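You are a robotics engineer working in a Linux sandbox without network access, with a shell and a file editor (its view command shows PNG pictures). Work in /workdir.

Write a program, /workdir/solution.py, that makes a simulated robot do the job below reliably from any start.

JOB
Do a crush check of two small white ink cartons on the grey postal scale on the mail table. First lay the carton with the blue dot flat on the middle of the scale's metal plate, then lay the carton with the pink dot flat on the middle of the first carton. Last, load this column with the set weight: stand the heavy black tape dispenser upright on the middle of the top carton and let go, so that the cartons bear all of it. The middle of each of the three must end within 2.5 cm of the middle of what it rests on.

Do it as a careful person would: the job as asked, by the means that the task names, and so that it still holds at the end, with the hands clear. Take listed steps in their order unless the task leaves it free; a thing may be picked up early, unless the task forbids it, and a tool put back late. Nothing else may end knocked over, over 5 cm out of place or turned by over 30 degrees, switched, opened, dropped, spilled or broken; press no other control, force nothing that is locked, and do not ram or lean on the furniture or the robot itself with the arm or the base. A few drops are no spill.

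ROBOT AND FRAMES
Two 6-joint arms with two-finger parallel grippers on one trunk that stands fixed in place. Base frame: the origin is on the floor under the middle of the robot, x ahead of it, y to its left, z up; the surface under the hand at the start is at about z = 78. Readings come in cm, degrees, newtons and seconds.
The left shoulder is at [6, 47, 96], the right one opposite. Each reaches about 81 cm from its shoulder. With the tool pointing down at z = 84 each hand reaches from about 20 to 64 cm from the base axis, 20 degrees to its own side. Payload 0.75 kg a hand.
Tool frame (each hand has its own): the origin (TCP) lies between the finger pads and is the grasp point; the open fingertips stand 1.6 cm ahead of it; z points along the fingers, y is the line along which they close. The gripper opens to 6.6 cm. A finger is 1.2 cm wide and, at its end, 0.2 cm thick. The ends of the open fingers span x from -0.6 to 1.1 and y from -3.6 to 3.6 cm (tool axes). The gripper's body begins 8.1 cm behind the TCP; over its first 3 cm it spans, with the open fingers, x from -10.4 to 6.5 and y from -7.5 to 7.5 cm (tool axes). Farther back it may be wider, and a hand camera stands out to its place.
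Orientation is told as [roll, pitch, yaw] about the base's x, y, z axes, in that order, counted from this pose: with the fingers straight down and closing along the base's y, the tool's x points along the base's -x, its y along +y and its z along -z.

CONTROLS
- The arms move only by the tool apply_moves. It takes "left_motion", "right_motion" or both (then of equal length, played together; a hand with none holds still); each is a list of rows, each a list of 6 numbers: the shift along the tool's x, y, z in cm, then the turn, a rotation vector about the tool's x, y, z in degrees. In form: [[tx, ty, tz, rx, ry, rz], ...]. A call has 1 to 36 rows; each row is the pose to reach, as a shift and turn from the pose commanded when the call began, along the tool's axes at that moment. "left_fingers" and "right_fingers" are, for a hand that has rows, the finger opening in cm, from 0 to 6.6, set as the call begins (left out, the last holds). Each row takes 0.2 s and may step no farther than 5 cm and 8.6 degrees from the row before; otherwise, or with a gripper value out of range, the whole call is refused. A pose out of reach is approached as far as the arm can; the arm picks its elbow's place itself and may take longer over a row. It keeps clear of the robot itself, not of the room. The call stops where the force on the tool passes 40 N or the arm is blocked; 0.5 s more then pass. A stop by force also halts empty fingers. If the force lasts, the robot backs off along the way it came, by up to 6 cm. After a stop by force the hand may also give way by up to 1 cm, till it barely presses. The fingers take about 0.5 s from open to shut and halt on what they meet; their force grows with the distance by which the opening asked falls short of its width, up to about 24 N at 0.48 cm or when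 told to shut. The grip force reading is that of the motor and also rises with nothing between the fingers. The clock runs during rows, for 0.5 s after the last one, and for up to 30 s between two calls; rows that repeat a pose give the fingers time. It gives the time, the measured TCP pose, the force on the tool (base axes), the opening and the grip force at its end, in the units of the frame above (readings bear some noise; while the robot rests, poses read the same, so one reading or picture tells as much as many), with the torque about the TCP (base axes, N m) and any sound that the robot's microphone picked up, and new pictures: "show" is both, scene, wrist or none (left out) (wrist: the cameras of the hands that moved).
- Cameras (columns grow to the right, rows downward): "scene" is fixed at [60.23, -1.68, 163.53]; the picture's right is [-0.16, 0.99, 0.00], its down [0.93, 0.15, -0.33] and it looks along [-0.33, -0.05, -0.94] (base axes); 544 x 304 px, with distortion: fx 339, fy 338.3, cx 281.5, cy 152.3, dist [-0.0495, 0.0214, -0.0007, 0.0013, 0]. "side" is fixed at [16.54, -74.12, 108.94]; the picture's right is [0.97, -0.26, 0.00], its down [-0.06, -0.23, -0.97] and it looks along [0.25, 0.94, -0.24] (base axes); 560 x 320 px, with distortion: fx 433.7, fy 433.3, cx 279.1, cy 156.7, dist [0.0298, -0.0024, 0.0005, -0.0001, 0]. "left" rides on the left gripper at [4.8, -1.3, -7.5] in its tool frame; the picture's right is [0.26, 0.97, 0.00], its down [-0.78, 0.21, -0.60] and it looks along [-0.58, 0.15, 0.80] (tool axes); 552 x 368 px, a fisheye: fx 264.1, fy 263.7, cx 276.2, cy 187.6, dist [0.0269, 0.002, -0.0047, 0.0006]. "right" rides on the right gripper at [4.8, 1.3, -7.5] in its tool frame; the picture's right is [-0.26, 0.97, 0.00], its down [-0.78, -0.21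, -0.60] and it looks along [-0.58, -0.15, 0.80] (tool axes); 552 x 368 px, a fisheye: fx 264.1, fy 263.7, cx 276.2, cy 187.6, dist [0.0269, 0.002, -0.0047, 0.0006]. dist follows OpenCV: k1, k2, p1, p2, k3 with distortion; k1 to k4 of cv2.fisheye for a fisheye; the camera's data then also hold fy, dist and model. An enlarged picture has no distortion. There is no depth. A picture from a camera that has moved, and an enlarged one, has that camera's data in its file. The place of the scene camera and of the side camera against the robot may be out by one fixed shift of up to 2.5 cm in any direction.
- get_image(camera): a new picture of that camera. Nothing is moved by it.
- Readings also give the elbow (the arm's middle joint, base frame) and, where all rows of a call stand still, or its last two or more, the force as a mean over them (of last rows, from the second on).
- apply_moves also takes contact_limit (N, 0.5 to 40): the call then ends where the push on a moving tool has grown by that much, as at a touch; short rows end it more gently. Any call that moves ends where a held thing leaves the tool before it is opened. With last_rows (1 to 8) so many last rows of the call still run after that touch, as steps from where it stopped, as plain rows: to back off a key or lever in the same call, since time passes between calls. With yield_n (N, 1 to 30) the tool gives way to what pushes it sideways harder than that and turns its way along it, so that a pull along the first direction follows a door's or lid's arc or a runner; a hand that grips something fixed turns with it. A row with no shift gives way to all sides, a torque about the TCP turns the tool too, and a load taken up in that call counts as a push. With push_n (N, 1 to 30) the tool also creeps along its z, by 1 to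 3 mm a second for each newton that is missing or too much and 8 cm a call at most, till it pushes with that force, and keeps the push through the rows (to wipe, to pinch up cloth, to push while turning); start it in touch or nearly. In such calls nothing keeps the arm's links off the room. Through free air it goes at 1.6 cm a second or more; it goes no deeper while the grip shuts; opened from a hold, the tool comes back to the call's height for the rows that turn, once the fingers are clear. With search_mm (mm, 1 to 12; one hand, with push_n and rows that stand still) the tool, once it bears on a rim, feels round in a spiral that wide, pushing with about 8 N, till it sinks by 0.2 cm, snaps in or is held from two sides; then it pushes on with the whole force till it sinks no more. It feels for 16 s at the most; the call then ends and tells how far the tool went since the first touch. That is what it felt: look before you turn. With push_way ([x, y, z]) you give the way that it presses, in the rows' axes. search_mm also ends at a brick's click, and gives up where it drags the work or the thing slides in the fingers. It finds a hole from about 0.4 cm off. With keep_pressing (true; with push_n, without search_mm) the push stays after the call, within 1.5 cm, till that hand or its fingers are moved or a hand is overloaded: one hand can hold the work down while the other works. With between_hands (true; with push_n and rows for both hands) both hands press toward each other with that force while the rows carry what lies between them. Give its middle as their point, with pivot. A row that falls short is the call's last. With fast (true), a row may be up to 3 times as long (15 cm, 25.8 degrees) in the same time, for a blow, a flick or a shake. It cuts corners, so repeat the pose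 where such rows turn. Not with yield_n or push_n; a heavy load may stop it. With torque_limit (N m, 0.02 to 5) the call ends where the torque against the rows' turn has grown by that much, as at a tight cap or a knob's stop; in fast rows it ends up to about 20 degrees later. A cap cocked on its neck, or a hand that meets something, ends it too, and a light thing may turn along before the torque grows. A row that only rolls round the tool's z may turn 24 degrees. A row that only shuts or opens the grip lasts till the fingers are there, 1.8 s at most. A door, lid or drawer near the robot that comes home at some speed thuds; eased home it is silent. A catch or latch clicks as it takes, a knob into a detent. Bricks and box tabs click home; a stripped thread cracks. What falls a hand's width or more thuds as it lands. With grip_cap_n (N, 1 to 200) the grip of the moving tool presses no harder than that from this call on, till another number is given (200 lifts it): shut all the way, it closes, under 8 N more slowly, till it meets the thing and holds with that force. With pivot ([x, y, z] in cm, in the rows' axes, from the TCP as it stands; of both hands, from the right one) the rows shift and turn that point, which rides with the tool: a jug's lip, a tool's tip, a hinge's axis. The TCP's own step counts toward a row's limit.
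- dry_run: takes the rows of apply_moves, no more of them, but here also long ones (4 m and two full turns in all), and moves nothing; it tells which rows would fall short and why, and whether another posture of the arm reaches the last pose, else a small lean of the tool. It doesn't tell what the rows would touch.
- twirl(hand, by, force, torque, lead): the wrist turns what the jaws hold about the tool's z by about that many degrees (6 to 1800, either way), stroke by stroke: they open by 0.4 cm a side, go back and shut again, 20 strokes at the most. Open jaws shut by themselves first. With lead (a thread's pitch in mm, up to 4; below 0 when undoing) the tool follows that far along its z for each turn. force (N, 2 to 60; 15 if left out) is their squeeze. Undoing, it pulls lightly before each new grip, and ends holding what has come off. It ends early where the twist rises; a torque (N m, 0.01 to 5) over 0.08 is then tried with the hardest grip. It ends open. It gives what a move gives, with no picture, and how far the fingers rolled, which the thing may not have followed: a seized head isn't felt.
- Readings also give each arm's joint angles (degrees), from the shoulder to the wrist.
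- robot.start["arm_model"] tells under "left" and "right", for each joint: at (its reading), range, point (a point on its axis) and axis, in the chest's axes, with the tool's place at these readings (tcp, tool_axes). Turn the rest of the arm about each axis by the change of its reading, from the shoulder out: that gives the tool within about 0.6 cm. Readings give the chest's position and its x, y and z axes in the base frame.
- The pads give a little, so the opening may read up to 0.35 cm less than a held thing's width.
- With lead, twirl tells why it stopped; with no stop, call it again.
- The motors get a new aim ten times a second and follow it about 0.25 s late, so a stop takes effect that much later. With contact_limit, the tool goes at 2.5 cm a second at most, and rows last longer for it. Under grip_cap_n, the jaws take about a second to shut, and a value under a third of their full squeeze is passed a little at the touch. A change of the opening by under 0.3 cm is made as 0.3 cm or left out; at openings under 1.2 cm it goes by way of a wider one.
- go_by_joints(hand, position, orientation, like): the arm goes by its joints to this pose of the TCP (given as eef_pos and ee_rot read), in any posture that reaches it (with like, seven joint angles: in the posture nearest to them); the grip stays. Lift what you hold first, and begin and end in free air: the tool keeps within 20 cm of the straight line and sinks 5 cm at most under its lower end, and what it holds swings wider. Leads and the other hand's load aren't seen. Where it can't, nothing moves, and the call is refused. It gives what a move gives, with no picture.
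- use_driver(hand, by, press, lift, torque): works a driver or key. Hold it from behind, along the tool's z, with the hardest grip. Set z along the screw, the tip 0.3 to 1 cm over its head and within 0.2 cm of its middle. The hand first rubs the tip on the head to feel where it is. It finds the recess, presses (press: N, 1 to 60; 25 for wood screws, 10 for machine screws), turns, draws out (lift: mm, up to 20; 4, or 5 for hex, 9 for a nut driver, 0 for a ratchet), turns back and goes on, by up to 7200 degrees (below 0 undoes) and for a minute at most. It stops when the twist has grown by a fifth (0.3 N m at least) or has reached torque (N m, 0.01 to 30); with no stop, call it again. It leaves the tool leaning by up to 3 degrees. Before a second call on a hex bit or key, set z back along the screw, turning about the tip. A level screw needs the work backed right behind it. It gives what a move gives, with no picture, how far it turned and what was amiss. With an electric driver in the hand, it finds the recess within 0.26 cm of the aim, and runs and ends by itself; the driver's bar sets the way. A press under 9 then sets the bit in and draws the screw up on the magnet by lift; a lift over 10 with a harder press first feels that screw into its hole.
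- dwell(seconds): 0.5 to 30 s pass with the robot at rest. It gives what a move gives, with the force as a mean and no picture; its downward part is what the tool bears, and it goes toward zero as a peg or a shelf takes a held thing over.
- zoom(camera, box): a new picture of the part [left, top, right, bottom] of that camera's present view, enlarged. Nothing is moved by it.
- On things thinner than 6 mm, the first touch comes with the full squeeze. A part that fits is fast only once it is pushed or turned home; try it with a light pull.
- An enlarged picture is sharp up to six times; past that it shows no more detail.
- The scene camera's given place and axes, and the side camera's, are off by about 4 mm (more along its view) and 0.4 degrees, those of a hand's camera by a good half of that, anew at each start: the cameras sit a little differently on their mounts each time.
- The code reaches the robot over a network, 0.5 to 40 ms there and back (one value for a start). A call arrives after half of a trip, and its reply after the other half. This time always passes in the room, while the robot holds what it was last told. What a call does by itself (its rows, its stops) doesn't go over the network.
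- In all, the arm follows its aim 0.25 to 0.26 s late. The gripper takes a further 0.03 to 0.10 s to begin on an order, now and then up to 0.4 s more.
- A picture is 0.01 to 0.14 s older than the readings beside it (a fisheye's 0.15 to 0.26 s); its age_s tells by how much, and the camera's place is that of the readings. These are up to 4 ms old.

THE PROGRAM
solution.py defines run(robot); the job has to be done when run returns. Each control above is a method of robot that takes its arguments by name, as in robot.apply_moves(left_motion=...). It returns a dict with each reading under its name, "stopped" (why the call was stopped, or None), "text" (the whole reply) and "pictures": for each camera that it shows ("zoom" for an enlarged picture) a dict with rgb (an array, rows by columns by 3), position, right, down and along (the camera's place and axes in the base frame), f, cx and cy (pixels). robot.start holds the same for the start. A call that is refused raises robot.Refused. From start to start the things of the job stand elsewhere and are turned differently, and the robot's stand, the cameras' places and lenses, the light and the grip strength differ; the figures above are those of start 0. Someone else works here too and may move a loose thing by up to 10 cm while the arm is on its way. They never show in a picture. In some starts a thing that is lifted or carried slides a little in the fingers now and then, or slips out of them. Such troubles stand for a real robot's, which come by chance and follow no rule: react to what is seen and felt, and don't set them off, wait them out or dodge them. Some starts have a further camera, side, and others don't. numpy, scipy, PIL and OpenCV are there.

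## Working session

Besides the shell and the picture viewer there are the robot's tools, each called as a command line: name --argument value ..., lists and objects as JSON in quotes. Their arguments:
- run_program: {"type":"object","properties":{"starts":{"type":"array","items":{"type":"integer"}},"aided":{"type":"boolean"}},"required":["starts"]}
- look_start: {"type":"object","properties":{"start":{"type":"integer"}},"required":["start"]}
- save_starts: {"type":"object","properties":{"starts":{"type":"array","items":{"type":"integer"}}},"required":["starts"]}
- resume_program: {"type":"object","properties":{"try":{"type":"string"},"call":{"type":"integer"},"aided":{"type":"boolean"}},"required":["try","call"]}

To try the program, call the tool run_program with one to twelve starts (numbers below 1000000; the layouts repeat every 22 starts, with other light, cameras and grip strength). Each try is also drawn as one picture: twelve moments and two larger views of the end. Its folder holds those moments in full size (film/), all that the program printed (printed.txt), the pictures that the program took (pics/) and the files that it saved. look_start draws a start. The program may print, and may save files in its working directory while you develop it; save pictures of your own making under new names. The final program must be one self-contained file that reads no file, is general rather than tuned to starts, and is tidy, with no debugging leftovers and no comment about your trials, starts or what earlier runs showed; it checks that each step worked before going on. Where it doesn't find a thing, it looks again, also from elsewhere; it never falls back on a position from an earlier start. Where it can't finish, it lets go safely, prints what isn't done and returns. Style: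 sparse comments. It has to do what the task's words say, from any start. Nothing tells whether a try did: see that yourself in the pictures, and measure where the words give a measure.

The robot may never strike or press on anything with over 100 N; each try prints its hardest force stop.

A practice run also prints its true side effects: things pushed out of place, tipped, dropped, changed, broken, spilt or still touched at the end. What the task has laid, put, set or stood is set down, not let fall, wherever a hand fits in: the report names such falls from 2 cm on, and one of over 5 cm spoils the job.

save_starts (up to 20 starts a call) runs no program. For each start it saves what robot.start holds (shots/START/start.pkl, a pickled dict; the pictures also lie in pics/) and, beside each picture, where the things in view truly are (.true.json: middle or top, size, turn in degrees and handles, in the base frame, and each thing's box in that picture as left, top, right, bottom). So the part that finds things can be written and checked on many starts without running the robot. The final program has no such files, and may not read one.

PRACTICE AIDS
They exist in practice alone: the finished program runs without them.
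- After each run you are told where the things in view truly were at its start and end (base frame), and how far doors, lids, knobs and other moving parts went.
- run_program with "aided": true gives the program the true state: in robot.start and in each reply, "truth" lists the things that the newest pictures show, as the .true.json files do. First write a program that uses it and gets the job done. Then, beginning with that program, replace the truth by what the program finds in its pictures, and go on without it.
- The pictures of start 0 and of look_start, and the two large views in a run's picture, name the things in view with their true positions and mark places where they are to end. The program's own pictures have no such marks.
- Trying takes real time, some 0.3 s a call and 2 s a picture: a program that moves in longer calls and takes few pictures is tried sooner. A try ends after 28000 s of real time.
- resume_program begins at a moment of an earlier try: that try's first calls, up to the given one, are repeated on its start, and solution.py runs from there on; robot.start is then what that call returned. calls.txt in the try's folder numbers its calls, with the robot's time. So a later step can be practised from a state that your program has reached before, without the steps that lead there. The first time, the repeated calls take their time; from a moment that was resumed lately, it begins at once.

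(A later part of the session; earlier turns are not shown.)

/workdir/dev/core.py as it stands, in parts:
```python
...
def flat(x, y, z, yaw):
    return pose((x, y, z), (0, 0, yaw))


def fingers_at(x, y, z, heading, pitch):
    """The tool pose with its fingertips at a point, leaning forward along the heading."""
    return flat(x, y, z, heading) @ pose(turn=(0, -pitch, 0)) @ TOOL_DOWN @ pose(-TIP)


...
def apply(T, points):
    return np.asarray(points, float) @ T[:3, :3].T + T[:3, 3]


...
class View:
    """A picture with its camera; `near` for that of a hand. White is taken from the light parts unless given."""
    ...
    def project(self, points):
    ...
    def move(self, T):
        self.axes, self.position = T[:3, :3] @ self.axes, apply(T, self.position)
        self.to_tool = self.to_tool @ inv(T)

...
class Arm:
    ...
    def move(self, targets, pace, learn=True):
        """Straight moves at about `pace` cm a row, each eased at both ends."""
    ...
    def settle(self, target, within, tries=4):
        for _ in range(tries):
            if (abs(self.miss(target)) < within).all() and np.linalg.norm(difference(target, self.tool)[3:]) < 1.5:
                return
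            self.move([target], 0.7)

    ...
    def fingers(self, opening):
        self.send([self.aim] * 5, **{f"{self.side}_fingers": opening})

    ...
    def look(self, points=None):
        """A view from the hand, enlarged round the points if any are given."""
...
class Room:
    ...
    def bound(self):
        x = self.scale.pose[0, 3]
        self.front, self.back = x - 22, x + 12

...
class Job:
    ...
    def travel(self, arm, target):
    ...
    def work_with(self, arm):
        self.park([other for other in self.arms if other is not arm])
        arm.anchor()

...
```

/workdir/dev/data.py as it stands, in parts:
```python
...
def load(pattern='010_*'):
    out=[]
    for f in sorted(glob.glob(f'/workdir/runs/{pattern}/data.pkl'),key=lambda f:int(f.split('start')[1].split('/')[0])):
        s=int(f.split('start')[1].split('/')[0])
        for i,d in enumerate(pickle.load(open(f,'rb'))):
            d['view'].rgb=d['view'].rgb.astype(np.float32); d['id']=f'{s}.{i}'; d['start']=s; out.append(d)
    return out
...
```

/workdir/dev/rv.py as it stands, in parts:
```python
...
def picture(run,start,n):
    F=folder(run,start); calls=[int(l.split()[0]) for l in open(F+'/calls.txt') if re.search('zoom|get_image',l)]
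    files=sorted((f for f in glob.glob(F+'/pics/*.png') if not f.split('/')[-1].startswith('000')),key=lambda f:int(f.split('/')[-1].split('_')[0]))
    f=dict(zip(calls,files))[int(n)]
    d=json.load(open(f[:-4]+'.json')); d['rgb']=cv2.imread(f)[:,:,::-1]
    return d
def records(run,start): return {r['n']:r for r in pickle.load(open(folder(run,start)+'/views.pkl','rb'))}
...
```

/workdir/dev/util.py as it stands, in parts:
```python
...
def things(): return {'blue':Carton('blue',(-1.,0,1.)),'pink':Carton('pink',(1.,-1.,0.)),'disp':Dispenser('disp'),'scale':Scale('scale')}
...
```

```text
truly, at the start (base frame, cm): cyan ink box middle [33.9, -16.1, 79.2], turned 90.0 degrees; postal scale pan top [51.0, 12.0, 82.4], turned -90.0 degrees; magenta ink box middle [50.5, -9.3, 79.2], turned 90.0 degrees; tape dispenser middle [41.6, -23.8, 81.6], turned -180.0 degrees; disc duplicator check button middle [64.7, -22.3, 95.5], slid to -0.0 (shut 0.0, open 0.2); blunt pencil middle [52.0, -35.2, 78.4], turned -93.0 degrees; disc duplicator copy button middle [64.7, -19.0, 95.5], slid to -0.0 (shut 0.0, open 0.2); postal scale unit switch middle [38.8, 5.0, 81.5], turned to -7.0 degrees (shut -7.0, open 7.0); blunt pencil middle [55.0, -35.2, 78.4], turned -84.0 degrees; disc duplicator power switch middle [69.0, -22.0, 98.5], turned to -7.0 degrees (shut -7.0, open 7.0); postal scale tare button middle [38.8, 17.2, 81.3], slid to -0.0 (shut 0.0, open 0.2); postal scale power button middle [38.8, 19.8, 81.3], slid to -0.0 (shut 0.0, open 0.2); scale pan middle [51.0, 12.0, 82.1], slid to 0.05 (shut -0.1, open 0.7); postal scale middle [48.0, 12.0, 79.5], turned -90.0 degrees; duplicator master tray middle [70.7, -16.0, 87.3], slid to 0.0 (shut 0.0, open 14.5); coaster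 heat press power switch middle [55.5, -54.0, 80.1], turned to -7.0 degrees (shut -7.0, open 7.0)
truly, at the end (base frame, cm): cyan ink box middle [50.9, 11.3, 83.4], turned 55.0 degrees; postal scale pan top [51.0, 12.0, 82.2], turned -90.0 degrees; magenta ink box middle [50.8, 11.2, 85.8], turned 54.0 degrees; tape dispenser middle [50.4, 10.8, 90.6], turned 144.0 degrees; coaster with transfer middle [40.0, -61.0, 78.2], turned -85.0 degrees; postal scale power button middle [38.8, 19.8, 81.3], slid to -0.0 (shut 0.0, open 0.2); postal scale tare button middle [38.8, 17.2, 81.3], slid to -0.0 (shut 0.0, open 0.2); blunt pencil middle [52.0, -35.2, 78.4], turned -93.0 degrees; coaster heat press power switch middle [55.5, -54.0, 80.1], turned to -7.0 degrees (shut -7.0, open 7.0); coaster with transfer middle [40.0, -72.0, 78.2], turned -80.0 degrees; blunt pencil middle [55.0, -35.2, 78.4], turned -84.0 degrees
truly, parts that move: disc duplicator check button slides from 0 (shut) to 2 (open) mm: -0 at the start, -0 to -0 on the way, -0 at the end; disc duplicator copy button slides from 0 (shut) to 2 (open) mm: -0 at the start, -0 to -0 on the way, -0 at the end; postal scale unit switch turns from -7 (shut) to 7 (open) degrees: -7 at the start, -7 to -7 on the way, -7 at the end; disc duplicator power switch turns from -7 (shut) to 7 (open) degrees: -7 at the start, -7 to -7 on the way, -7 at the end; postal scale tare button slides from 0 (shut) to 2 (open) mm: -0 at the start, -0 to -0 on the way, -0 at the end; postal scale power button slides from 0 (shut) to 2 (open) mm: -0 at the start, -0 to -0 on the way, -0 at the end; scale pan slides from -1 (shut) to 7 (open) mm: 0.5 at the start, 0.5 to 3.1 on the way, 2.3 at the end; duplicator master tray slides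 from 0 (shut) to 145 (open) mm: 0 at the start, 0 to 0 on the way, 0 at the end
relay: blue carton, right hand
stack: blue carton, left hand
relay: pink carton, right hand
stack: pink carton, left hand
relay: tape dispenser, right hand
stack: tape dispenser, left hand
done

start 126: the program ran to its end; ended at 308 s after 169 calls; force stops 0; side effects: none; picture: runs/035_start126/film.png
truly, at the start (base frame, cm): cyan ink box middle [34.9, -13.5, 79.2], turned 90.0 degrees; postal scale pan top [51.0, 12.0, 82.4], turned -90.0 degrees; magenta ink box middle [56.9, -19.3, 79.2], turned 90.0 degrees; tape dispenser middle [41.1, -33.2, 81.6], turned -180.0 degrees; postal scale unit switch middle [38.8, 5.0, 81.5], turned to -7.0 degrees (shut -7.0, open 7.0); postal scale tare button middle [38.8, 17.2, 81.3], slid to -0.0 (shut 0.0, open 0.2); postal scale power button middle [38.8, 19.8, 81.3], slid to -0.0 (shut 0.0, open 0.2); scale pan middle [51.0, 12.0, 82.1], slid to 0.05 (shut -0.1, open 0.7); postal scale middle [48.0, 12.0, 79.5], turned -90.0 degrees; disc duplicator check button middle [64.7, -22.3, 95.5], slid to -0.0 (shut 0.0, open 0.2); disc duplicator copy button middle [64.7, -19.0, 95.5], slid to -0.0 (shut 0.0, open 0.2); blunt pencil middle [52.0, -35.2, 78.4], turned -93.0 degrees; disc duplicator power switch middle [69.0, -22.0, 98.5], turned to -7.0 degrees (shut -7.0, open 7.0); blunt pencil middle [55.0, -35.2, 78.4], turned -84.0 degrees; label printer print button middle [71.6, 13.0, 86.8], slid to -0.0 (shut 0.0, open 0.2); mail table far left drawer middle [48.3, -7.3, 65.6], slid to 0.0 (shut 0.0, open 35.2)
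truly, at the end (base frame, cm): cyan ink box middle [51.4, 12.0, 83.4], turned 52.0 degrees; postal scale pan top [51.0, 12.0, 82.2], turned -90.0 degrees; magenta ink box middle [51.5, 12.2, 85.8], turned 52.0 degrees; tape dispenser middle [51.7, 12.6, 90.6], turned 142.0 degrees; coaster with transfer middle [40.0, -61.0, 78.2], turned -85.0 degrees; postal scale power button middle [38.8, 19.8, 81.3], slid to -0.0 (shut 0.0, open 0.2); postal scale tare button middle [38.8, 17.2, 81.3], slid to -0.0 (shut 0.0, open 0.2); blunt pencil middle [52.0, -35.2, 78.4], turned -93.0 degrees; coaster heat press power switch middle [55.5, -54.0, 80.1], turned to -7.0 degrees (shut -7.0, open 7.0); coaster with transfer middle [40.0, -72.0, 78.2], turned -80.0 degrees; blunt pencil middle [55.0, -35.2, 78.4], turned -84.0 degrees
truly, parts that move: postal scale unit switch turns from -7 (shut) to 7 (open) degrees: -7 at the start, -7 to -7 on the way, -7 at the end; postal scale tare button slides from 0 (shut) to 2 (open) mm: -0 at the start, -0 to -0 on the way, -0 at the end; postal scale power button slides from 0 (shut) to 2 (open) mm: -0 at the start, -0 to -0 on the way, -0 at the end; scale pan slides from -1 (shut) to 7 (open) mm: 0.5 at the start, 0.5 to 2.8 on the way, 2.3 at the end; disc duplicator check button slides from 0 (shut) to 2 (open) mm: -0 at the start, -0 to -0 on the way, -0 at the end; disc duplicator copy button slides from 0 (shut) to 2 (open) mm: -0 at the start, -0 to -0 on the way, -0 at the end; disc duplicator power switch turns from -7 (shut) to 7 (open) degrees: -7 at the start, -7 to -7 on the way, -7 at the end; label printer print button slides from 0 (shut) to 2 (open) mm: -0 at the start, -0 to -0 on the way, -0 at the end
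relay: blue carton, right hand
the blue carton has shifted
relay: blue carton, right hand
stack: blue carton, left hand
relay: pink carton, right hand
stack: pink carton, left hand
relay: tape dispenser, right hand
stack: tape dispenser, left hand
done

start 127: the program ran to its end; ended at 305 s after 172 calls; force stops 0; side effects: none; picture: runs/035_start127/film.png
truly, at the start (base frame, cm): cyan ink box middle [43.8, -8.9, 79.2], turned 90.0 degrees; postal scale pan top [51.0, 12.0, 82.4], turned -90.0 degrees; magenta ink box middle [58.3, -17.4, 79.2], turned 90.0 degrees; tape dispenser middle [36.9, -30.4, 81.6], turned -180.0 degrees; blunt pencil middle [52.0, -35.2, 78.4], turned -93.0 degrees; blunt pencil middle [55.0, -35.2, 78.4], turned -84.0 degrees; disc duplicator check button middle [64.7, -22.3, 95.5], slid to -0.0 (shut 0.0, open 0.2); postal scale unit switch middle [38.8, 5.0, 81.5], turned to -7.0 degrees (shut -7.0, open 7.0); disc duplicator copy button middle [64.7, -19.0, 95.5], slid to -0.0 (shut 0.0, open 0.2); postal scale tare button middle [38.8, 17.2, 81.3], slid to -0.0 (shut 0.0, open 0.2); coaster heat press power switch middle [55.5, -54.0, 80.1], turned to -7.0 degrees (shut -7.0, open 7.0); postal scale power button middle [38.8, 19.8, 81.3], slid to -0.0 (shut 0.0, open 0.2); disc duplicator power switch middle [69.0, -22.0, 98.5], turned to -7.0 degrees (shut -7.0, open 7.0); coaster with transfer middle [40.0, -61.0, 78.2], turned -85.0 degrees; postal scale middle [48.0, 12.0, 79.5], turned -90.0 degrees; scale pan middle [51.0, 12.0, 82.1], slid to 0.05 (shut -0.1, open 0.7)
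truly, at the end (base frame, cm): cyan ink box middle [50.5, 11.3, 83.4], turned 53.0 degrees; postal scale pan top [51.0, 12.0, 82.2], turned -90.0 degrees; magenta ink box middle [50.5, 11.1, 85.8], turned 53.0 degrees; tape dispenser middle [50.3, 10.6, 90.6], turned 144.0 degrees; coaster with transfer middle [40.0, -61.0, 78.2], turned -85.0 degrees; postal scale power button middle [38.8, 19.8, 81.3], slid to -0.0 (shut 0.0, open 0.2); blunt pencil middle [52.0, -35.2, 78.4], turned -93.0 degrees; postal scale tare button middle [38.8, 17.2, 81.3], slid to -0.0 (shut 0.0, open 0.2); coaster heat press power switch middle [55.5, -54.0, 80.1], turned to -7.0 degrees (shut -7.0, open 7.0); coaster with transfer middle [40.0, -72.0, 78.2], turned -80.0 degrees; blunt pencil middle [55.0, -35.2, 78.4], turned -84.0 degrees
truly, parts that move: disc duplicator check button slides from 0 (shut) to 2 (open) mm: -0 at the start, -0 to -0 on the way, -0 at the end; postal scale unit switch turns from -7 (shut) to 7 (open) degrees: -7 at the start, -7 to -7 on the way, -7 at the end; disc duplicator copy button slides from 0 (shut) to 2 (open) mm: -0 at the start, -0 to -0 on the way, -0 at the end; postal scale tare button slides from 0 (shut) to 2 (open) mm: -0 at the start, -0 to -0 on the way, -0 at the end; coaster heat press power switch turns from -7 (shut) to 7 (open) degrees: -7 at the start, -7 to -7 on the way, -7 at the end; postal scale power button slides from 0 (shut) to 2 (open) mm: -0 at the start, -0 to -0 on the way, -0 at the end; disc duplicator power switch turns from -7 (shut) to 7 (open) degrees: -7 at the start, -7 to -7 on the way, -7 at the end; scale pan slides from -1 (shut) to 7 (open) mm: 0.5 at the start, 0.5 to 3.1 on the way, 2.3 at the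 end
relay: blue carton, right hand
stack: blue carton, left hand
relay: pink carton, right hand
stack: pink carton, left hand
relay: tape dispenser, right hand
stack: tape dispenser, left hand
done

start 128: the program ran to its end; ended at 277 s after 149 calls; force stops 0; side effects: none; picture: runs/035_start128/film.png
truly, at the start (base frame, cm): cyan ink box middle [36.7, -2.7, 79.2], turned 90.0 degrees; postal scale pan top [51.0, 17.0, 82.4], turned -90.0 degrees; magenta ink box middle [57.3, -14.7, 79.2], turned 90.0 degrees; tape dispenser middle [35.8, -18.4, 81.6], turned -180.0 degrees; postal scale unit switch middle [38.8, 10.0, 81.5], turned to -7.0 degrees (shut -7.0, open 7.0); postal scale tare button middle [38.8, 22.2, 81.3], slid to -0.0 (shut 0.0, open 0.2); postal scale middle [48.0, 17.0, 79.5], turned -90.0 degrees; scale pan middle [51.0, 17.0, 82.1], slid to 0.05 (shut -0.1, open 0.7); postal scale power button middle [38.8, 24.8, 81.3], slid to -0.0 (shut 0.0, open 0.2); mail table far left drawer middle [48.3, -2.3, 65.6], slid to 0.0 (shut 0.0, open 35.2); disc duplicator check button middle [64.7, -17.3, 95.5], slid to -0.0 (shut 0.0, open 0.2); disc duplicator copy button middle [64.7, -14.0, 95.5], slid to -0.0 (shut 0.0, open 0.2); blunt pencil middle [52.0, -30.2, 78.4], turned -93.0 degrees; disc duplicator power switch middle [69.0, -17.0, 98.5], turned to -7.0 degrees (shut -7.0, open 7.0); blunt pencil middle [55.0, -30.2, 78.4], turned -84.0 degrees; label printer print button middle [71.6, 18.0, 86.8], slid to -0.0 (shut 0.0, open 0.2)
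truly, at the end (base frame, cm): cyan ink box middle [51.1, 16.9, 83.4], turned 58.0 degrees; postal scale pan top [51.0, 17.0, 82.2], turned -90.0 degrees; magenta ink box middle [51.1, 16.8, 85.8], turned 59.0 degrees; tape dispenser middle [51.0, 16.8, 90.6], turned 151.0 degrees; coaster with transfer middle [40.0, -56.0, 78.2], turned -85.0 degrees; postal scale power button middle [38.8, 24.8, 81.3], slid to -0.0 (shut 0.0, open 0.2); postal scale tare button middle [38.8, 22.2, 81.3], slid to -0.0 (shut 0.0, open 0.2); coaster with transfer middle [40.0, -67.0, 78.2], turned -80.0 degrees; coaster heat press power switch middle [55.5, -49.0, 80.1], turned to -7.0 degrees (shut -7.0, open 7.0); blunt pencil middle [52.0, -30.2, 78.4], turned -93.0 degrees; blunt pencil middle [55.0, -30.2, 78.4], turned -84.0 degrees; postal scale middle [48.0, 17.0, 79.5], turned -90.0 degrees; postal scale unit switch middle [38.8, 10.0, 81.5], turned to -7.0 degrees (shut -7.0, open 7.0); scale pan middle [51.0, 17.0, 81.9], slid to 0.23 (shut -0.1, open 0.7)
truly, parts that move: postal scale unit switch turns from -7 (shut) to 7 (open) degrees: -7 at the start, -7 to -7 on the way, -7 at the end; postal scale tare button slides from 0 (shut) to 2 (open) mm: -0 at the start, -0 to -0 on the way, -0 at the end; scale pan slides from -1 (shut) to 7 (open) mm: 0.5 at the start, 0.5 to 2.5 on the way, 2.3 at the end; postal scale power button slides from 0 (shut) to 2 (open) mm: -0 at the start, -0 to -0 on the way, -0 at the end; mail table far left drawer slides from 0 (shut) to 352 (open) mm: 0 at the start, 0 to 0 on the way, 0 at the end; disc duplicator check button slides from 0 (shut) to 2 (open) mm: -0 at the start, -0 to -0 on the way, -0 at the end; disc duplicator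 copy button slides from 0 (shut) to 2 (open) mm: -0 at the start, -0 to -0 on the way, -0 at the end; disc duplicator power switch turns from -7 (shut) to 7 (open) degrees: -7 at the start, -7 to -7 on the way, -7 at the end
stack: blue carton, left hand
relay: pink carton, right hand
stack: pink carton, left hand
relay: tape dispenser, right hand
stack: tape dispenser, left hand
done

start 129: the program ran to its end; ended at 311 s after 168 calls; force stops 0; side effects: none; picture: runs/035_start129/film.png
truly, at the start (base frame, cm): cyan ink box middle [32.8, -13.1, 79.2], turned 90.0 degrees; postal scale pan top [51.0, 12.0, 82.4], turned -90.0 degrees; magenta ink box middle [55.5, -6.2, 79.2], turned 90.0 degrees; tape dispenser middle [39.5, -32.5, 81.6], turned -180.0 degrees; postal scale unit switch middle [38.8, 5.0, 81.5], turned to -7.0 degrees (shut -7.0, open 7.0); postal scale tare button middle [38.8, 17.2, 81.3], slid to -0.0 (shut 0.0, open 0.2); postal scale power button middle [38.8, 19.8, 81.3], slid to -0.0 (shut 0.0, open 0.2); disc duplicator check button middle [64.7, -22.3, 95.5], slid to -0.0 (shut 0.0, open 0.2); scale pan middle [51.0, 12.0, 82.1], slid to 0.05 (shut -0.1, open 0.7); disc duplicator copy button middle [64.7, -19.0, 95.5], slid to -0.0 (shut 0.0, open 0.2); postal scale middle [48.0, 12.0, 79.5], turned -90.0 degrees; blunt pencil middle [52.0, -35.2, 78.4], turned -93.0 degrees; blunt pencil middle [55.0, -35.2, 78.4], turned -84.0 degrees; disc duplicator power switch middle [69.0, -22.0, 98.5], turned to -7.0 degrees (shut -7.0, open 7.0); duplicator master tray middle [70.7, -16.0, 87.3], slid to 0.0 (shut 0.0, open 14.5); duplicator copy tray middle [70.7, -16.0, 80.5], slid to 0.0 (shut 0.0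, open 14.5)
truly, at the end (base frame, cm): cyan ink box middle [50.9, 11.5, 83.4], turned 54.0 degrees; postal scale pan top [51.0, 12.0, 82.2], turned -90.0 degrees; magenta ink box middle [50.8, 11.9, 85.8], turned 53.0 degrees; tape dispenser middle [50.6, 11.7, 90.6], turned 144.0 degrees; coaster with transfer middle [40.0, -61.0, 78.2], turned -85.0 degrees; postal scale power button middle [38.8, 19.8, 81.3], slid to -0.0 (shut 0.0, open 0.2); postal scale tare button middle [38.8, 17.2, 81.3], slid to -0.0 (shut 0.0, open 0.2); blunt pencil middle [52.0, -35.2, 78.4], turned -93.0 degrees; coaster heat press power switch middle [55.5, -54.0, 80.1], turned to -7.0 degrees (shut -7.0, open 7.0); coaster with transfer middle [40.0, -72.0, 78.2], turned -80.0 degrees; blunt pencil middle [55.0, -35.2, 78.4], turned -84.0 degrees
truly, parts that move: postal scale unit switch turns from -7 (shut) to 7 (open) degrees: -7 at the start, -7 to -7 on the way, -7 at the end; postal scale tare button slides from 0 (shut) to 2 (open) mm: -0 at the start, -0 to -0 on the way, -0 at the end; postal scale power button slides from 0 (shut) to 2 (open) mm: -0 at the start, -0 to -0 on the way, -0 at the end; disc duplicator check button slides from 0 (shut) to 2 (open) mm: -0 at the start, -0 to -0 on the way, -0 at the end; scale pan slides from -1 (shut) to 7 (open) mm: 0.5 at the start, 0.5 to 2.8 on the way, 2.3 at the end; disc duplicator copy button slides from 0 (shut) to 2 (open) mm: -0 at the start, -0 to -0 on the way, -0 at the end; disc duplicator power switch turns from -7 (shut) to 7 (open) degrees: -7 at the start, -7 to -7 on the way, -7 at the end; duplicator master tray slides from 0 (shut) to 145 (open) mm: 0 at the start, 0 to 0 on the way, 0 at the end
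relay: blue carton, right hand
stack: blue carton, left hand
relay: pink carton, right hand
stack: pink carton, left hand
relay: tape dispenser, right hand
stack: tape dispenser, left hand
done

start 130: the program ran to its end; ended at 319 s after 164 calls; force stops 0; side effects: none; picture: runs/035_start130/film.png
truly, at the start (base frame, cm): cyan ink box middle [32.9, -7.8, 79.2], turned 90.0 degrees; postal scale pan top [51.0, 12.0, 82.4], turned -90.0 degrees; magenta ink box middle [47.8, -4.5, 79.2], turned 90.0 degrees; tape dispenser middle [37.9, -20.6, 81.6], turned -180.0 degrees; postal scale tare button middle [38.8, 17.2, 81.3], slid to -0.0 (shut 0.0, open 0.2); postal scale power button middle [38.8, 19.8, 81.3], slid to -0.0 (shut 0.0, open 0.2); postal scale unit switch middle [38.8, 5.0, 81.5], turned to -7.0 degrees (shut -7.0, open 7.0); scale pan middle [51.0, 12.0, 82.1], slid to 0.05 (shut -0.1, open 0.7); postal scale middle [48.0, 12.0, 79.5], turned -90.0 degrees; disc duplicator copy button middle [64.7, -19.0, 95.5], slid to -0.0 (shut 0.0, open 0.2); disc duplicator check button middle [64.7, -22.3, 95.5], slid to -0.0 (shut 0.0, open 0.2); disc duplicator power switch middle [69.0, -22.0, 98.5], turned to -7.0 degrees (shut -7.0, open 7.0); blunt pencil middle [52.0, -35.2, 78.4], turned -93.0 degrees; label printer print button middle [71.6, 13.0, 86.8], slid to -0.0 (shut 0.0, open 0.2); label printer power switch middle [71.6, 20.8, 87.0], turned to -7.0 degrees (shut -7.0, open 7.0); blunt pencil middle [55.0, -35.2, 78.4], turned -84.0 degrees
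truly, at the end (base frame, cm): cyan ink box middle [51.5, 11.8, 83.4], turned 46.0 degrees; postal scale pan top [51.0, 12.0, 82.2], turned -90.0 degrees; magenta ink box middle [51.0, 11.7, 85.8], turned 44.0 degrees; tape dispenser middle [51.3, 12.4, 90.6], turned 137.0 degrees; coaster with transfer middle [40.0, -61.0, 78.2], turned -85.0 degrees; postal scale power button middle [38.8, 19.8, 81.3], slid to -0.0 (shut 0.0, open 0.2); postal scale tare button middle [38.8, 17.2, 81.3], slid to -0.0 (shut 0.0, open 0.2); blunt pencil middle [52.0, -35.2, 78.4], turned -93.0 degrees; coaster heat press power switch middle [55.5, -54.0, 80.1], turned to -7.0 degrees (shut -7.0, open 7.0); coaster with transfer middle [40.0, -72.0, 78.2], turned -80.0 degrees; blunt pencil middle [55.0, -35.2, 78.4], turned -84.0 degrees
truly, parts that move: postal scale tare button slides from 0 (shut) to 2 (open) mm: -0 at the start, -0 to -0 on the way, -0 at the end; postal scale power button slides from 0 (shut) to 2 (open) mm: -0 at the start, -0 to -0 on the way, -0 at the end; postal scale unit switch turns from -7 (shut) to 7 (open) degrees: -7 at the start, -7 to -7 on the way, -7 at the end; scale pan slides from -1 (shut) to 7 (open) mm: 0.5 at the start, 0.5 to 3.5 on the way, 2.3 at the end; disc duplicator copy button slides from 0 (shut) to 2 (open) mm: -0 at the start, -0 to -0 on the way, -0 at the end; disc duplicator check button slides from 0 (shut) to 2 (open) mm: -0 at the start, -0 to -0 on the way, -0 at the end; disc duplicator power switch turns from -7 (shut) to 7 (open) degrees: -7 at the start, -7 to -7 on the way, -7 at the end; label printer print button slides from 0 (shut) to 2 (open) mm: -0 at the start, -0 to -0 on the way, -0 at the end
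stack: blue carton, left hand
pull: pink carton, right hand
stack: pink carton, left hand
relay: tape dispenser, right hand
stack: tape dispenser, left hand
the left arm was stopped
stack: tape dispenser, left hand
done

start 131: the program ran to its end; ended at 306 s after 172 calls; force stops 0; side effects: none; picture: runs/035_start131/film.png
truly, at the start (base frame, cm): cyan ink box middle [32.3, -2.7, 79.2], turned 90.0 degrees; postal scale pan top [51.0, 17.0, 82.4], turned -90.0 degrees; magenta ink box middle [55.2, 2.7, 79.2], turned 90.0 degrees; tape dispenser middle [43.9, -10.3, 81.6], turned -180.0 degrees; postal scale unit switch middle [38.8, 10.0, 81.5], turned to -7.0 degrees (shut -7.0, open 7.0); postal scale tare button middle [38.8, 22.2, 81.3], slid to -0.0 (shut 0.0, open 0.2); postal scale power button middle [38.8, 24.8, 81.3], slid to -0.0 (shut 0.0, open 0.2); scale pan middle [51.0, 17.0, 82.1], slid to 0.05 (shut -0.1, open 0.7); postal scale middle [48.0, 17.0, 79.5], turned -90.0 degrees; disc duplicator copy button middle [64.7, -14.0, 95.5], slid to -0.0 (shut 0.0, open 0.2); disc duplicator check button middle [64.7, -17.3, 95.5], slid to -0.0 (shut 0.0, open 0.2); blunt pencil middle [52.0, -30.2, 78.4], turned -93.0 degrees; blunt pencil middle [55.0, -30.2, 78.4], turned -84.0 degrees; disc duplicator power switch middle [69.0, -17.0, 98.5], turned to -7.0 degrees (shut -7.0, open 7.0); mail table far left drawer middle [48.3, -2.3, 65.6], slid to 0.0 (shut 0.0, open 35.2); duplicator master tray middle [70.7, -11.0, 87.3], slid to 0.0 (shut 0.0, open 14.5)
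truly, at the end (base frame, cm): cyan ink box middle [51.2, 17.0, 83.4], turned 56.0 degrees; postal scale pan top [51.0, 17.0, 82.2], turned -90.0 degrees; magenta ink box middle [51.2, 17.1, 85.8], turned 56.0 degrees; tape dispenser middle [51.4, 17.4, 90.6], turned 144.0 degrees; coaster with transfer middle [40.0, -56.0, 78.2], turned -85.0 degrees; postal scale power button middle [38.8, 24.8, 81.3], slid to -0.0 (shut 0.0, open 0.2); postal scale tare button middle [38.8, 22.2, 81.3], slid to -0.0 (shut 0.0, open 0.2); coaster with transfer middle [40.0, -67.0, 78.2], turned -80.0 degrees; coaster heat press power switch middle [55.5, -49.0, 80.1], turned to -7.0 degrees (shut -7.0, open 7.0); blunt pencil middle [52.0, -30.2, 78.4], turned -93.0 degrees; blunt pencil middle [55.0, -30.2, 78.4], turned -84.0 degrees; postal scale unit switch middle [38.8, 10.0, 81.5], turned to -7.0 degrees (shut -7.0, open 7.0); postal scale middle [48.0, 17.0, 79.5], turned -90.0 degrees; scale pan middle [51.0, 17.0, 81.9], slid to 0.23 (shut -0.1, open 0.7)
truly, parts that move: postal scale unit switch turns from -7 (shut) to 7 (open) degrees: -7 at the start, -7 to -7 on the way, -7 at the end; postal scale tare button slides from 0 (shut) to 2 (open) mm: -0 at the start, -0 to -0 on the way, -0 at the end; postal scale power button slides from 0 (shut) to 2 (open) mm: -0 at the start, -0 to -0 on the way, -0 at the end; scale pan slides from -1 (shut) to 7 (open) mm: 0.5 at the start, 0.5 to 3.1 on the way, 2.3 at the end; disc duplicator copy button slides from 0 (shut) to 2 (open) mm: -0 at the start, -0 to -0 on the way, -0 at the end; disc duplicator check button slides from 0 (shut) to 2 (open) mm: -0 at the start, -0 to -0 on the way, -0 at the end; disc duplicator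 power switch turns from -7 (shut) to 7 (open) degrees: -7 at the start, -7 to -7 on the way, -7 at the end; mail table far left drawer slides from 0 (shut) to 352 (open) mm: 0 at the start, 0 to 0 on the way, 0 at the end
stack: blue carton, left hand
the blue carton has shifted
stack: blue carton, left hand
pull: pink carton, left hand
the pink carton has shifted
pull: pink carton, left hand
stack: pink carton, left hand
the pink carton has slid in the fingers
stack: pink carton, left hand
relay: tape dispenser, right hand
stack: tape dispenser, left hand
done

start 132: the program ran to its end; ended at 258 s after 143 calls; force stops 0; side effects: none; picture: runs/035_start132/film.png
truly, at the start (base frame, cm): cyan ink box middle [38.6, -12.2, 79.2], turned 90.0 degrees; postal scale pan top [51.0, 12.0, 82.4], turned -90.0 degrees; magenta ink box middle [36.0, -4.0, 79.2], turned 90.0 degrees; tape dispenser middle [39.5, -29.1, 81.6], turned -180.0 degrees; blunt pencil middle [52.0, -35.2, 78.4], turned -93.0 degrees; blunt pencil middle [55.0, -35.2, 78.4], turned -84.0 degrees; postal scale unit switch middle [38.8, 5.0, 81.5], turned to -7.0 degrees (shut -7.0, open 7.0); disc duplicator check button middle [64.7, -22.3, 95.5], slid to -0.0 (shut 0.0, open 0.2); disc duplicator copy button middle [64.7, -19.0, 95.5], slid to -0.0 (shut 0.0, open 0.2); postal scale tare button middle [38.8, 17.2, 81.3], slid to -0.0 (shut 0.0, open 0.2); postal scale power button middle [38.8, 19.8, 81.3], slid to -0.0 (shut 0.0, open 0.2); disc duplicator power switch middle [69.0, -22.0, 98.5], turned to -7.0 degrees (shut -7.0, open 7.0); postal scale middle [48.0, 12.0, 79.5], turned -90.0 degrees; scale pan middle [51.0, 12.0, 82.1], slid to 0.05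 (shut -0.1, open 0.7); coaster with transfer middle [40.0, -61.0, 78.2], turned -85.0 degrees; duplicator master tray middle [70.7, -16.0, 87.3], slid to 0.0 (shut 0.0, open 14.5)
truly, at the end (base frame, cm): cyan ink box middle [51.7, 11.8, 83.4], turned -128.0 degrees; postal scale pan top [51.0, 12.0, 82.2], turned -90.0 degrees; magenta ink box middle [51.8, 11.8, 85.8], turned 51.0 degrees; tape dispenser middle [51.9, 12.0, 90.6], turned 144.0 degrees; coaster with transfer middle [40.0, -61.0, 78.2], turned -85.0 degrees; postal scale power button middle [38.8, 19.8, 81.3], slid to -0.0 (shut 0.0, open 0.2); postal scale tare button middle [38.8, 17.2, 81.3], slid to -0.0 (shut 0.0, open 0.2); blunt pencil middle [52.0, -35.2, 78.4], turned -93.0 degrees; coaster heat press power switch middle [55.5, -54.0, 80.1], turned to -7.0 degrees (shut -7.0, open 7.0); coaster with transfer middle [40.0, -72.0, 78.2], turned -80.0 degrees; blunt pencil middle [55.0, -35.2, 78.4], turned -84.0 degrees
truly, parts that move: postal scale unit switch turns from -7 (shut) to 7 (open) degrees: -7 at the start, -7 to -7 on the way, -7 at the end; disc duplicator check button slides from 0 (shut) to 2 (open) mm: -0 at the start, -0 to -0 on the way, -0 at the end; disc duplicator copy button slides from 0 (shut) to 2 (open) mm: -0 at the start, -0 to -0 on the way, -0 at the end; postal scale tare button slides from 0 (shut) to 2 (open) mm: -0 at the start, -0 to -0 on the way, -0 at the end; postal scale power button slides from 0 (shut) to 2 (open) mm: -0 at the start, -0 to -0 on the way, -0 at the end; disc duplicator power switch turns from -7 (shut) to 7 (open) degrees: -7 at the start, -7 to -7 on the way, -7 at the end; scale pan slides from -1 (shut) to 7 (open)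 mm: 0.5 at the start, 0.5 to 4 on the way, 2.3 at the end; duplicator master tray slides from 0 (shut) to 145 (open) mm: 0 at the start, 0 to 0 on the way, 0 at the end
relay: blue carton, right hand
stack: blue carton, left hand
stack: pink carton, left hand
relay: tape dispenser, right hand
stack: tape dispenser, left hand
done

start 133: the program ran to its end; ended at 259 s after 143 calls; force stops 0; side effects: none; picture: runs/035_start133/film.png
truly, at the start (base frame, cm): cyan ink box middle [39.9, -10.4, 79.2], turned 90.0 degrees; postal scale pan top [51.0, 17.0, 82.4], turned -90.0 degrees; magenta ink box middle [47.9, 0.1, 79.2], turned 90.0 degrees; tape dispenser middle [37.1, -21.3, 81.6], turned -180.0 degrees; postal scale unit switch middle [38.8, 10.0, 81.5], turned to -7.0 degrees (shut -7.0, open 7.0); postal scale tare button middle [38.8, 22.2, 81.3], slid to -0.0 (shut 0.0, open 0.2); postal scale power button middle [38.8, 24.8, 81.3], slid to -0.0 (shut 0.0, open 0.2); scale pan middle [51.0, 17.0, 82.1], slid to 0.05 (shut -0.1, open 0.7); postal scale middle [48.0, 17.0, 79.5], turned -90.0 degrees; disc duplicator check button middle [64.7, -17.3, 95.5], slid to -0.0 (shut 0.0, open 0.2); disc duplicator copy button middle [64.7, -14.0, 95.5], slid to -0.0 (shut 0.0, open 0.2); blunt pencil middle [52.0, -30.2, 78.4], turned -93.0 degrees; disc duplicator power switch middle [69.0, -17.0, 98.5], turned to -7.0 degrees (shut -7.0, open 7.0); blunt pencil middle [55.0, -30.2, 78.4], turned -84.0 degrees; label printer print button middle [71.6, 18.0, 86.8], slid to -0.0 (shut 0.0, open 0.2); duplicator master tray middle [70.7, -11.0, 87.3], slid to 0.0 (shut 0.0, open 14.5)
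truly, at the end (base frame, cm): cyan ink box middle [51.1, 16.8, 83.4], turned 57.0 degrees; postal scale pan top [51.0, 17.0, 82.2], turned -90.0 degrees; magenta ink box middle [50.7, 16.4, 85.8], turned 57.0 degrees; tape dispenser middle [50.7, 16.5, 90.6], turned 146.0 degrees; coaster with transfer middle [40.0, -56.0, 78.2], turned -85.0 degrees; postal scale power button middle [38.8, 24.8, 81.3], slid to -0.0 (shut 0.0, open 0.2); postal scale tare button middle [38.8, 22.2, 81.3], slid to -0.0 (shut 0.0, open 0.2); coaster with transfer middle [40.0, -67.0, 78.2], turned -80.0 degrees; coaster heat press power switch middle [55.5, -49.0, 80.1], turned to -7.0 degrees (shut -7.0, open 7.0); blunt pencil middle [52.0, -30.2, 78.4], turned -93.0 degrees; blunt pencil middle [55.0, -30.2, 78.4], turned -84.0 degrees; postal scale middle [48.0, 17.0, 79.5], turned -90.0 degrees; postal scale unit switch middle [38.8, 10.0, 81.5], turned to -7.0 degrees (shut -7.0, open 7.0); scale pan middle [51.0, 17.0, 81.9], slid to 0.23 (shut -0.1, open 0.7)
truly, parts that move: postal scale unit switch turns from -7 (shut) to 7 (open) degrees: -7 at the start, -7 to -7 on the way, -7 at the end; postal scale tare button slides from 0 (shut) to 2 (open) mm: -0 at the start, -0 to -0 on the way, -0 at the end; postal scale power button slides from 0 (shut) to 2 (open) mm: -0 at the start, -0 to -0 on the way, -0 at the end; scale pan slides from -1 (shut) to 7 (open) mm: 0.5 at the start, 0.5 to 2.9 on the way, 2.3 at the end; disc duplicator check button slides from 0 (shut) to 2 (open) mm: -0 at the start, -0 to -0 on the way, -0 at the end; disc duplicator copy button slides from 0 (shut) to 2 (open) mm: -0 at the start, -0 to -0 on the way, -0 at the end; disc duplicator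 power switch turns from -7 (shut) to 7 (open) degrees: -7 at the start, -7 to -7 on the way, -7 at the end; label printer print button slides from 0 (shut) to 2 (open) mm: -0 at the start, -0 to -0 on the way, -0 at the end
relay: blue carton, right hand
stack: blue carton, left hand
stack: pink carton, left hand
relay: tape dispenser, right hand
stack: tape dispenser, left hand
done
```

```bash
cd /workdir/dev; grep -n "get_image\|zoom" ../runs/031_start115/log.txt | awk -F'#' '{print $2}' | awk '$1>133 && $1<175' | cut -c1-60 | tr '\n' ';'; cat > /tmp/v.py <<'E'
from rv import *
R=records(31,115); ns=[n for n in R if n>136][:8]; print(ns)
ims=[]
d=picture(31,115,135); v=View(d); p=v.project(np.array([30,-10.5,80.9])); print(p,d['rgb'].shape)
x,y=p.astype(int); crop=d['rgb'][max(0,y-90):y+90,max(0,x-130):x+130,::-1]; ims.append(cv2.resize(crop,(552,368),interpolation=cv2.INTER_CUBIC))
for n in ns: ims.append(picture(31,115,n)['rgb'][:,:,::-1])
cv2.imwrite('/tmp/lying.png',np.vstack([np.hstack(ims[i:i+3]) for i in (0,3,6)]))
E
PYTHONPATH=/workdir/dev:$PYTHONPATH python3 /tmp/v.py
```

```text
134 zoom {'camera': 'scene', 'box': [83, 136, 398, 304]};135 zoom {'camera': 'scene', 'box': [157, 62, 458, 304]};136 zoom {'camera': 'scene', 'box': [226, 0, 510, 266]};138 get_image {'camera': 'left'};140 get_image {'camera': 'left'};143 get_image {'camera': 'right'};145 get_image {'camera': 'right'};147 get_image {'camera': 'right'};149 get_image {'camera': 'right'};152 get_image {'camera': 'left'};154 get_image {'camera': 'left'};156 zoom {'camera': 'scene', 'box': [83, 136, 398, 304]};157 zoom {'camera': 'scene', 'box': [157, 62, 458, 304]};158 zoom {'camera': 'scene', 'box': [226, 0, 510, 266]};160 get_image {'camera': 'left'};162 get_image {'camera': 'left'};165 get_image {'camera':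 'right'};167 get_image {'camera': 'right'};169 get_image {'camera': 'right'};171 get_image {'camera': 'right'};174 get_image {'camera': 'left'};[138, 140, 143, 145, 147, 149, 152, 154]
[184.81 132.2 ] (307, 544, 3)
```

View /tmp/lying.png

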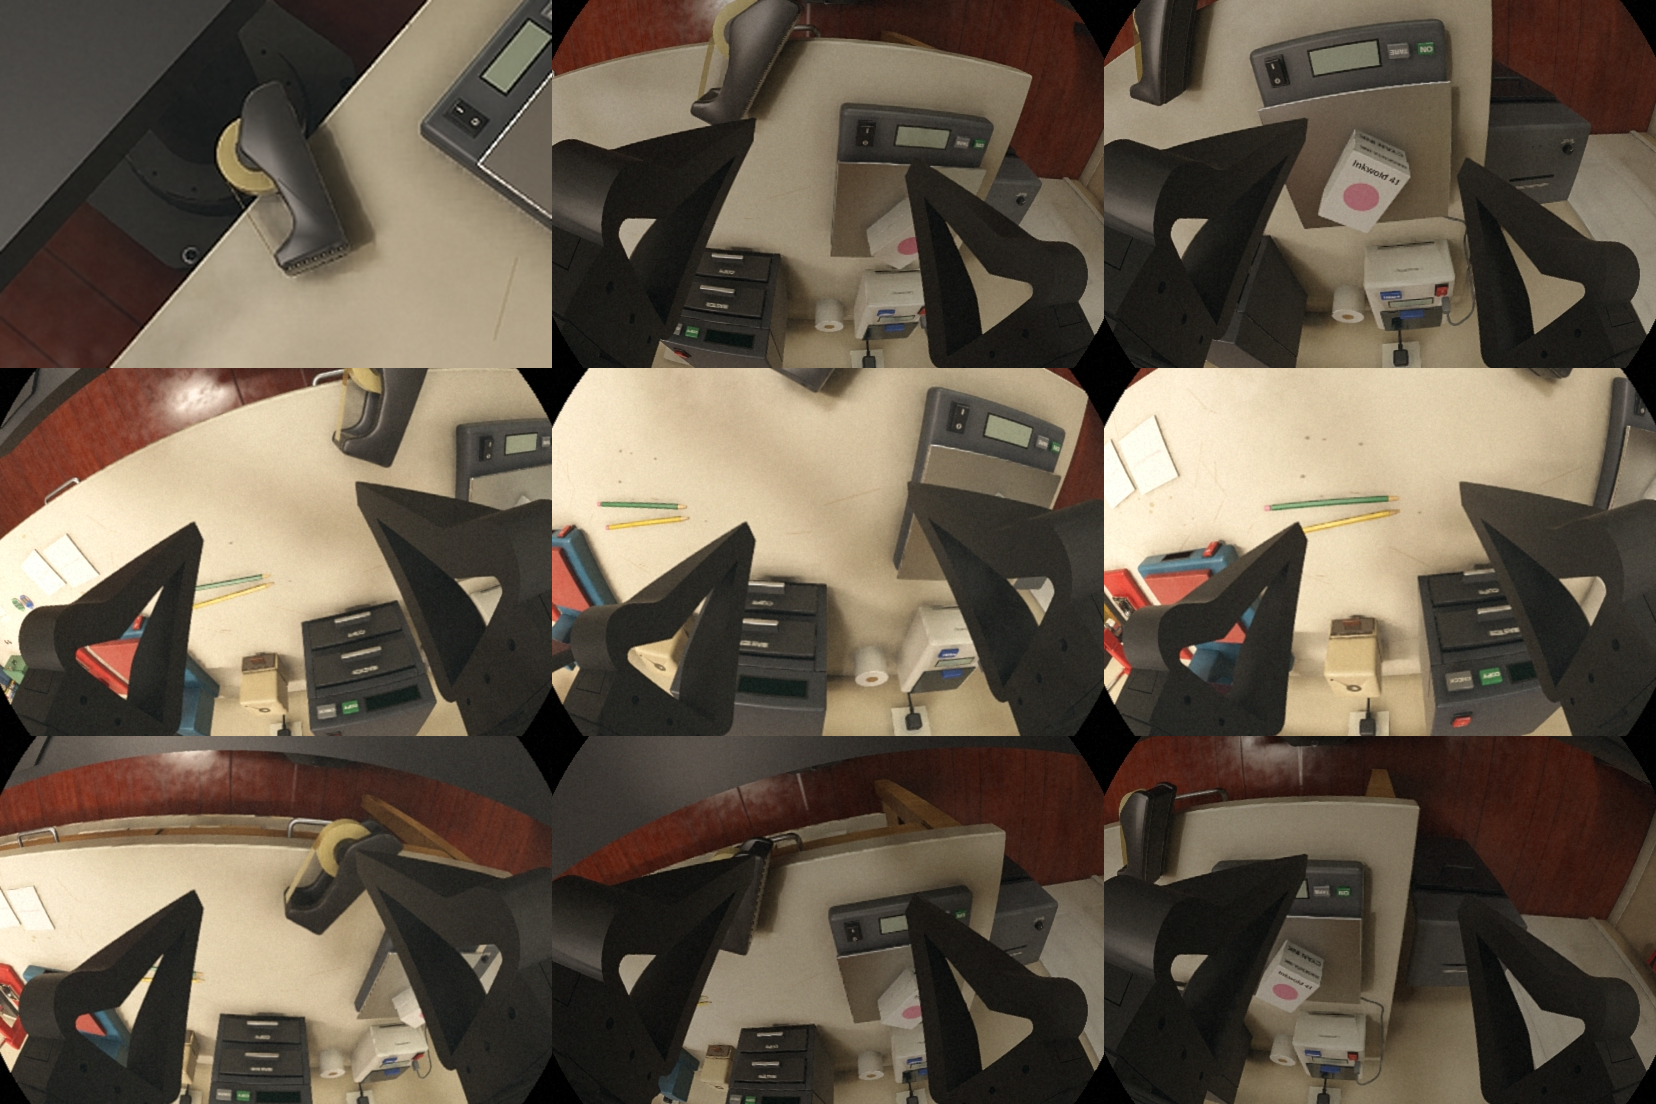

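```bash
cd /workdir/dev; grep "error right" ../runs/031_start115/log.txt | tail -2; grep "best tape\|search tape" ../runs/031_start115/log.txt | head -12 | tail -7| cut -c1-150; cat > override.py <<'E'
def _exp(robot):
    for c in ('scene','left','right'):
        if c not in robot.start['pictures']: robot.start['pictures'][c]=robot.get_image(camera=c)['pictures'][c]
    job=Job(robot); JOB[0]=job
    r=[x for x in pickle.load(open('/workdir/runs/031_start115/views.pkl','rb')) if x['n']==128][0]
    for t in job.room.things[:3]: t.pose,t.lost=r['poses'][t.name],False
    job.room.bound(); arm=job.arms[1]
    arm.error=np.r_[0,0,0,ERR]
    job.work_with(arm)
    base=flat(31.8,-5.8,78,-30)      # x along the length, -y toward the roll side
    def tip(d,h): return base@fingers_at(1.5,-d,h,90,25)
    job.travel(arm,tip(5,12))
    def show():
        arm.look(); t=ST['truth'].get('tape dispenser'); log('   TRUTH',t['centre'],t['yaw'],t['tilt'],t['_n'])
    show()
    arm.fingers(0); arm.move([tip(5,6.5)],1); arm.settle(tip(5,6.5),(.3,.3,.3)); arm.move([tip(5,4.6)],.7); arm.settle(tip(5,4.6),(.3,.3,.2))
    show()
    for d,h in ((3.5,4.6),(2.8,5.0),(2,5.5),(1.2,5.8),(0.4,5.9),(-.4,5.9),(-1.4,5.9),(-2.5,6.5),(-3.5,8),(-3.5,11)):
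        arm.move([tip(d,h)],.7,learn=False); log('   tip',d,h,apply(inv(base)@arm.tool,TIP)); show()
ERR=[-1.5,-0.4,2.1]
core.run=_exp
E
```

```text
    error right [-1.18 -0.58  3.81] -> (43.3,-19.0,77.7 y1 t0.0) mount [-0.21 -0.13  0.16] 0.97
    error right [-0.62  0.2   3.85] -> (43.1,-19.1,77.9 y1 t0.0) mount [-0.21 -0.13  0.16] 0.97
    best tape dispenser: (43.2,-19.1,79.4 y1 t1.3) m1.00 r1.00 t1.0 s0.85  TRUE(43.3,-19.1,79.4 y-0 t1)@105
    best tape dispenser: (35.0,-4.9,77.8 y-31 t1.1) m0.99 r0.95 t1.0 s0.86  TRUE(35.0,-5.0,78.0 y-32 t1)@107
    search tape dispenser z78.0: (35.4,-4.3,78.4 y-32 t2.1) m0.89 r0.95 s1.00  TRUE(34.1,-4.3,78.0 y-32 t0)@116
    best tape dispenser: (34.7,-3.9,77.7 y-30 t1.9) m0.92 r0.88 t1.0 s0.89  TRUE(34.1,-4.3,78.0 y-32 t0)@118
    best tape dispenser: (33.7,-3.1,80.0 y-30 t3.4) m1.00 r0.89 t1.0 s0.69  TRUE(33.3,-3.3,80.1 y-32 t0)@128
    search tape dispenser z78.0: (24.1,-7.5,78.0 y147 t0.1) m0.50 r0.34 s0.63  TRUE(30.0,-8.9,77.3 y-30 t90)@136
    search tape dispenser z81.9: None  TRUE(30.0,-8.9,77.3 y-30 t90)@136
```

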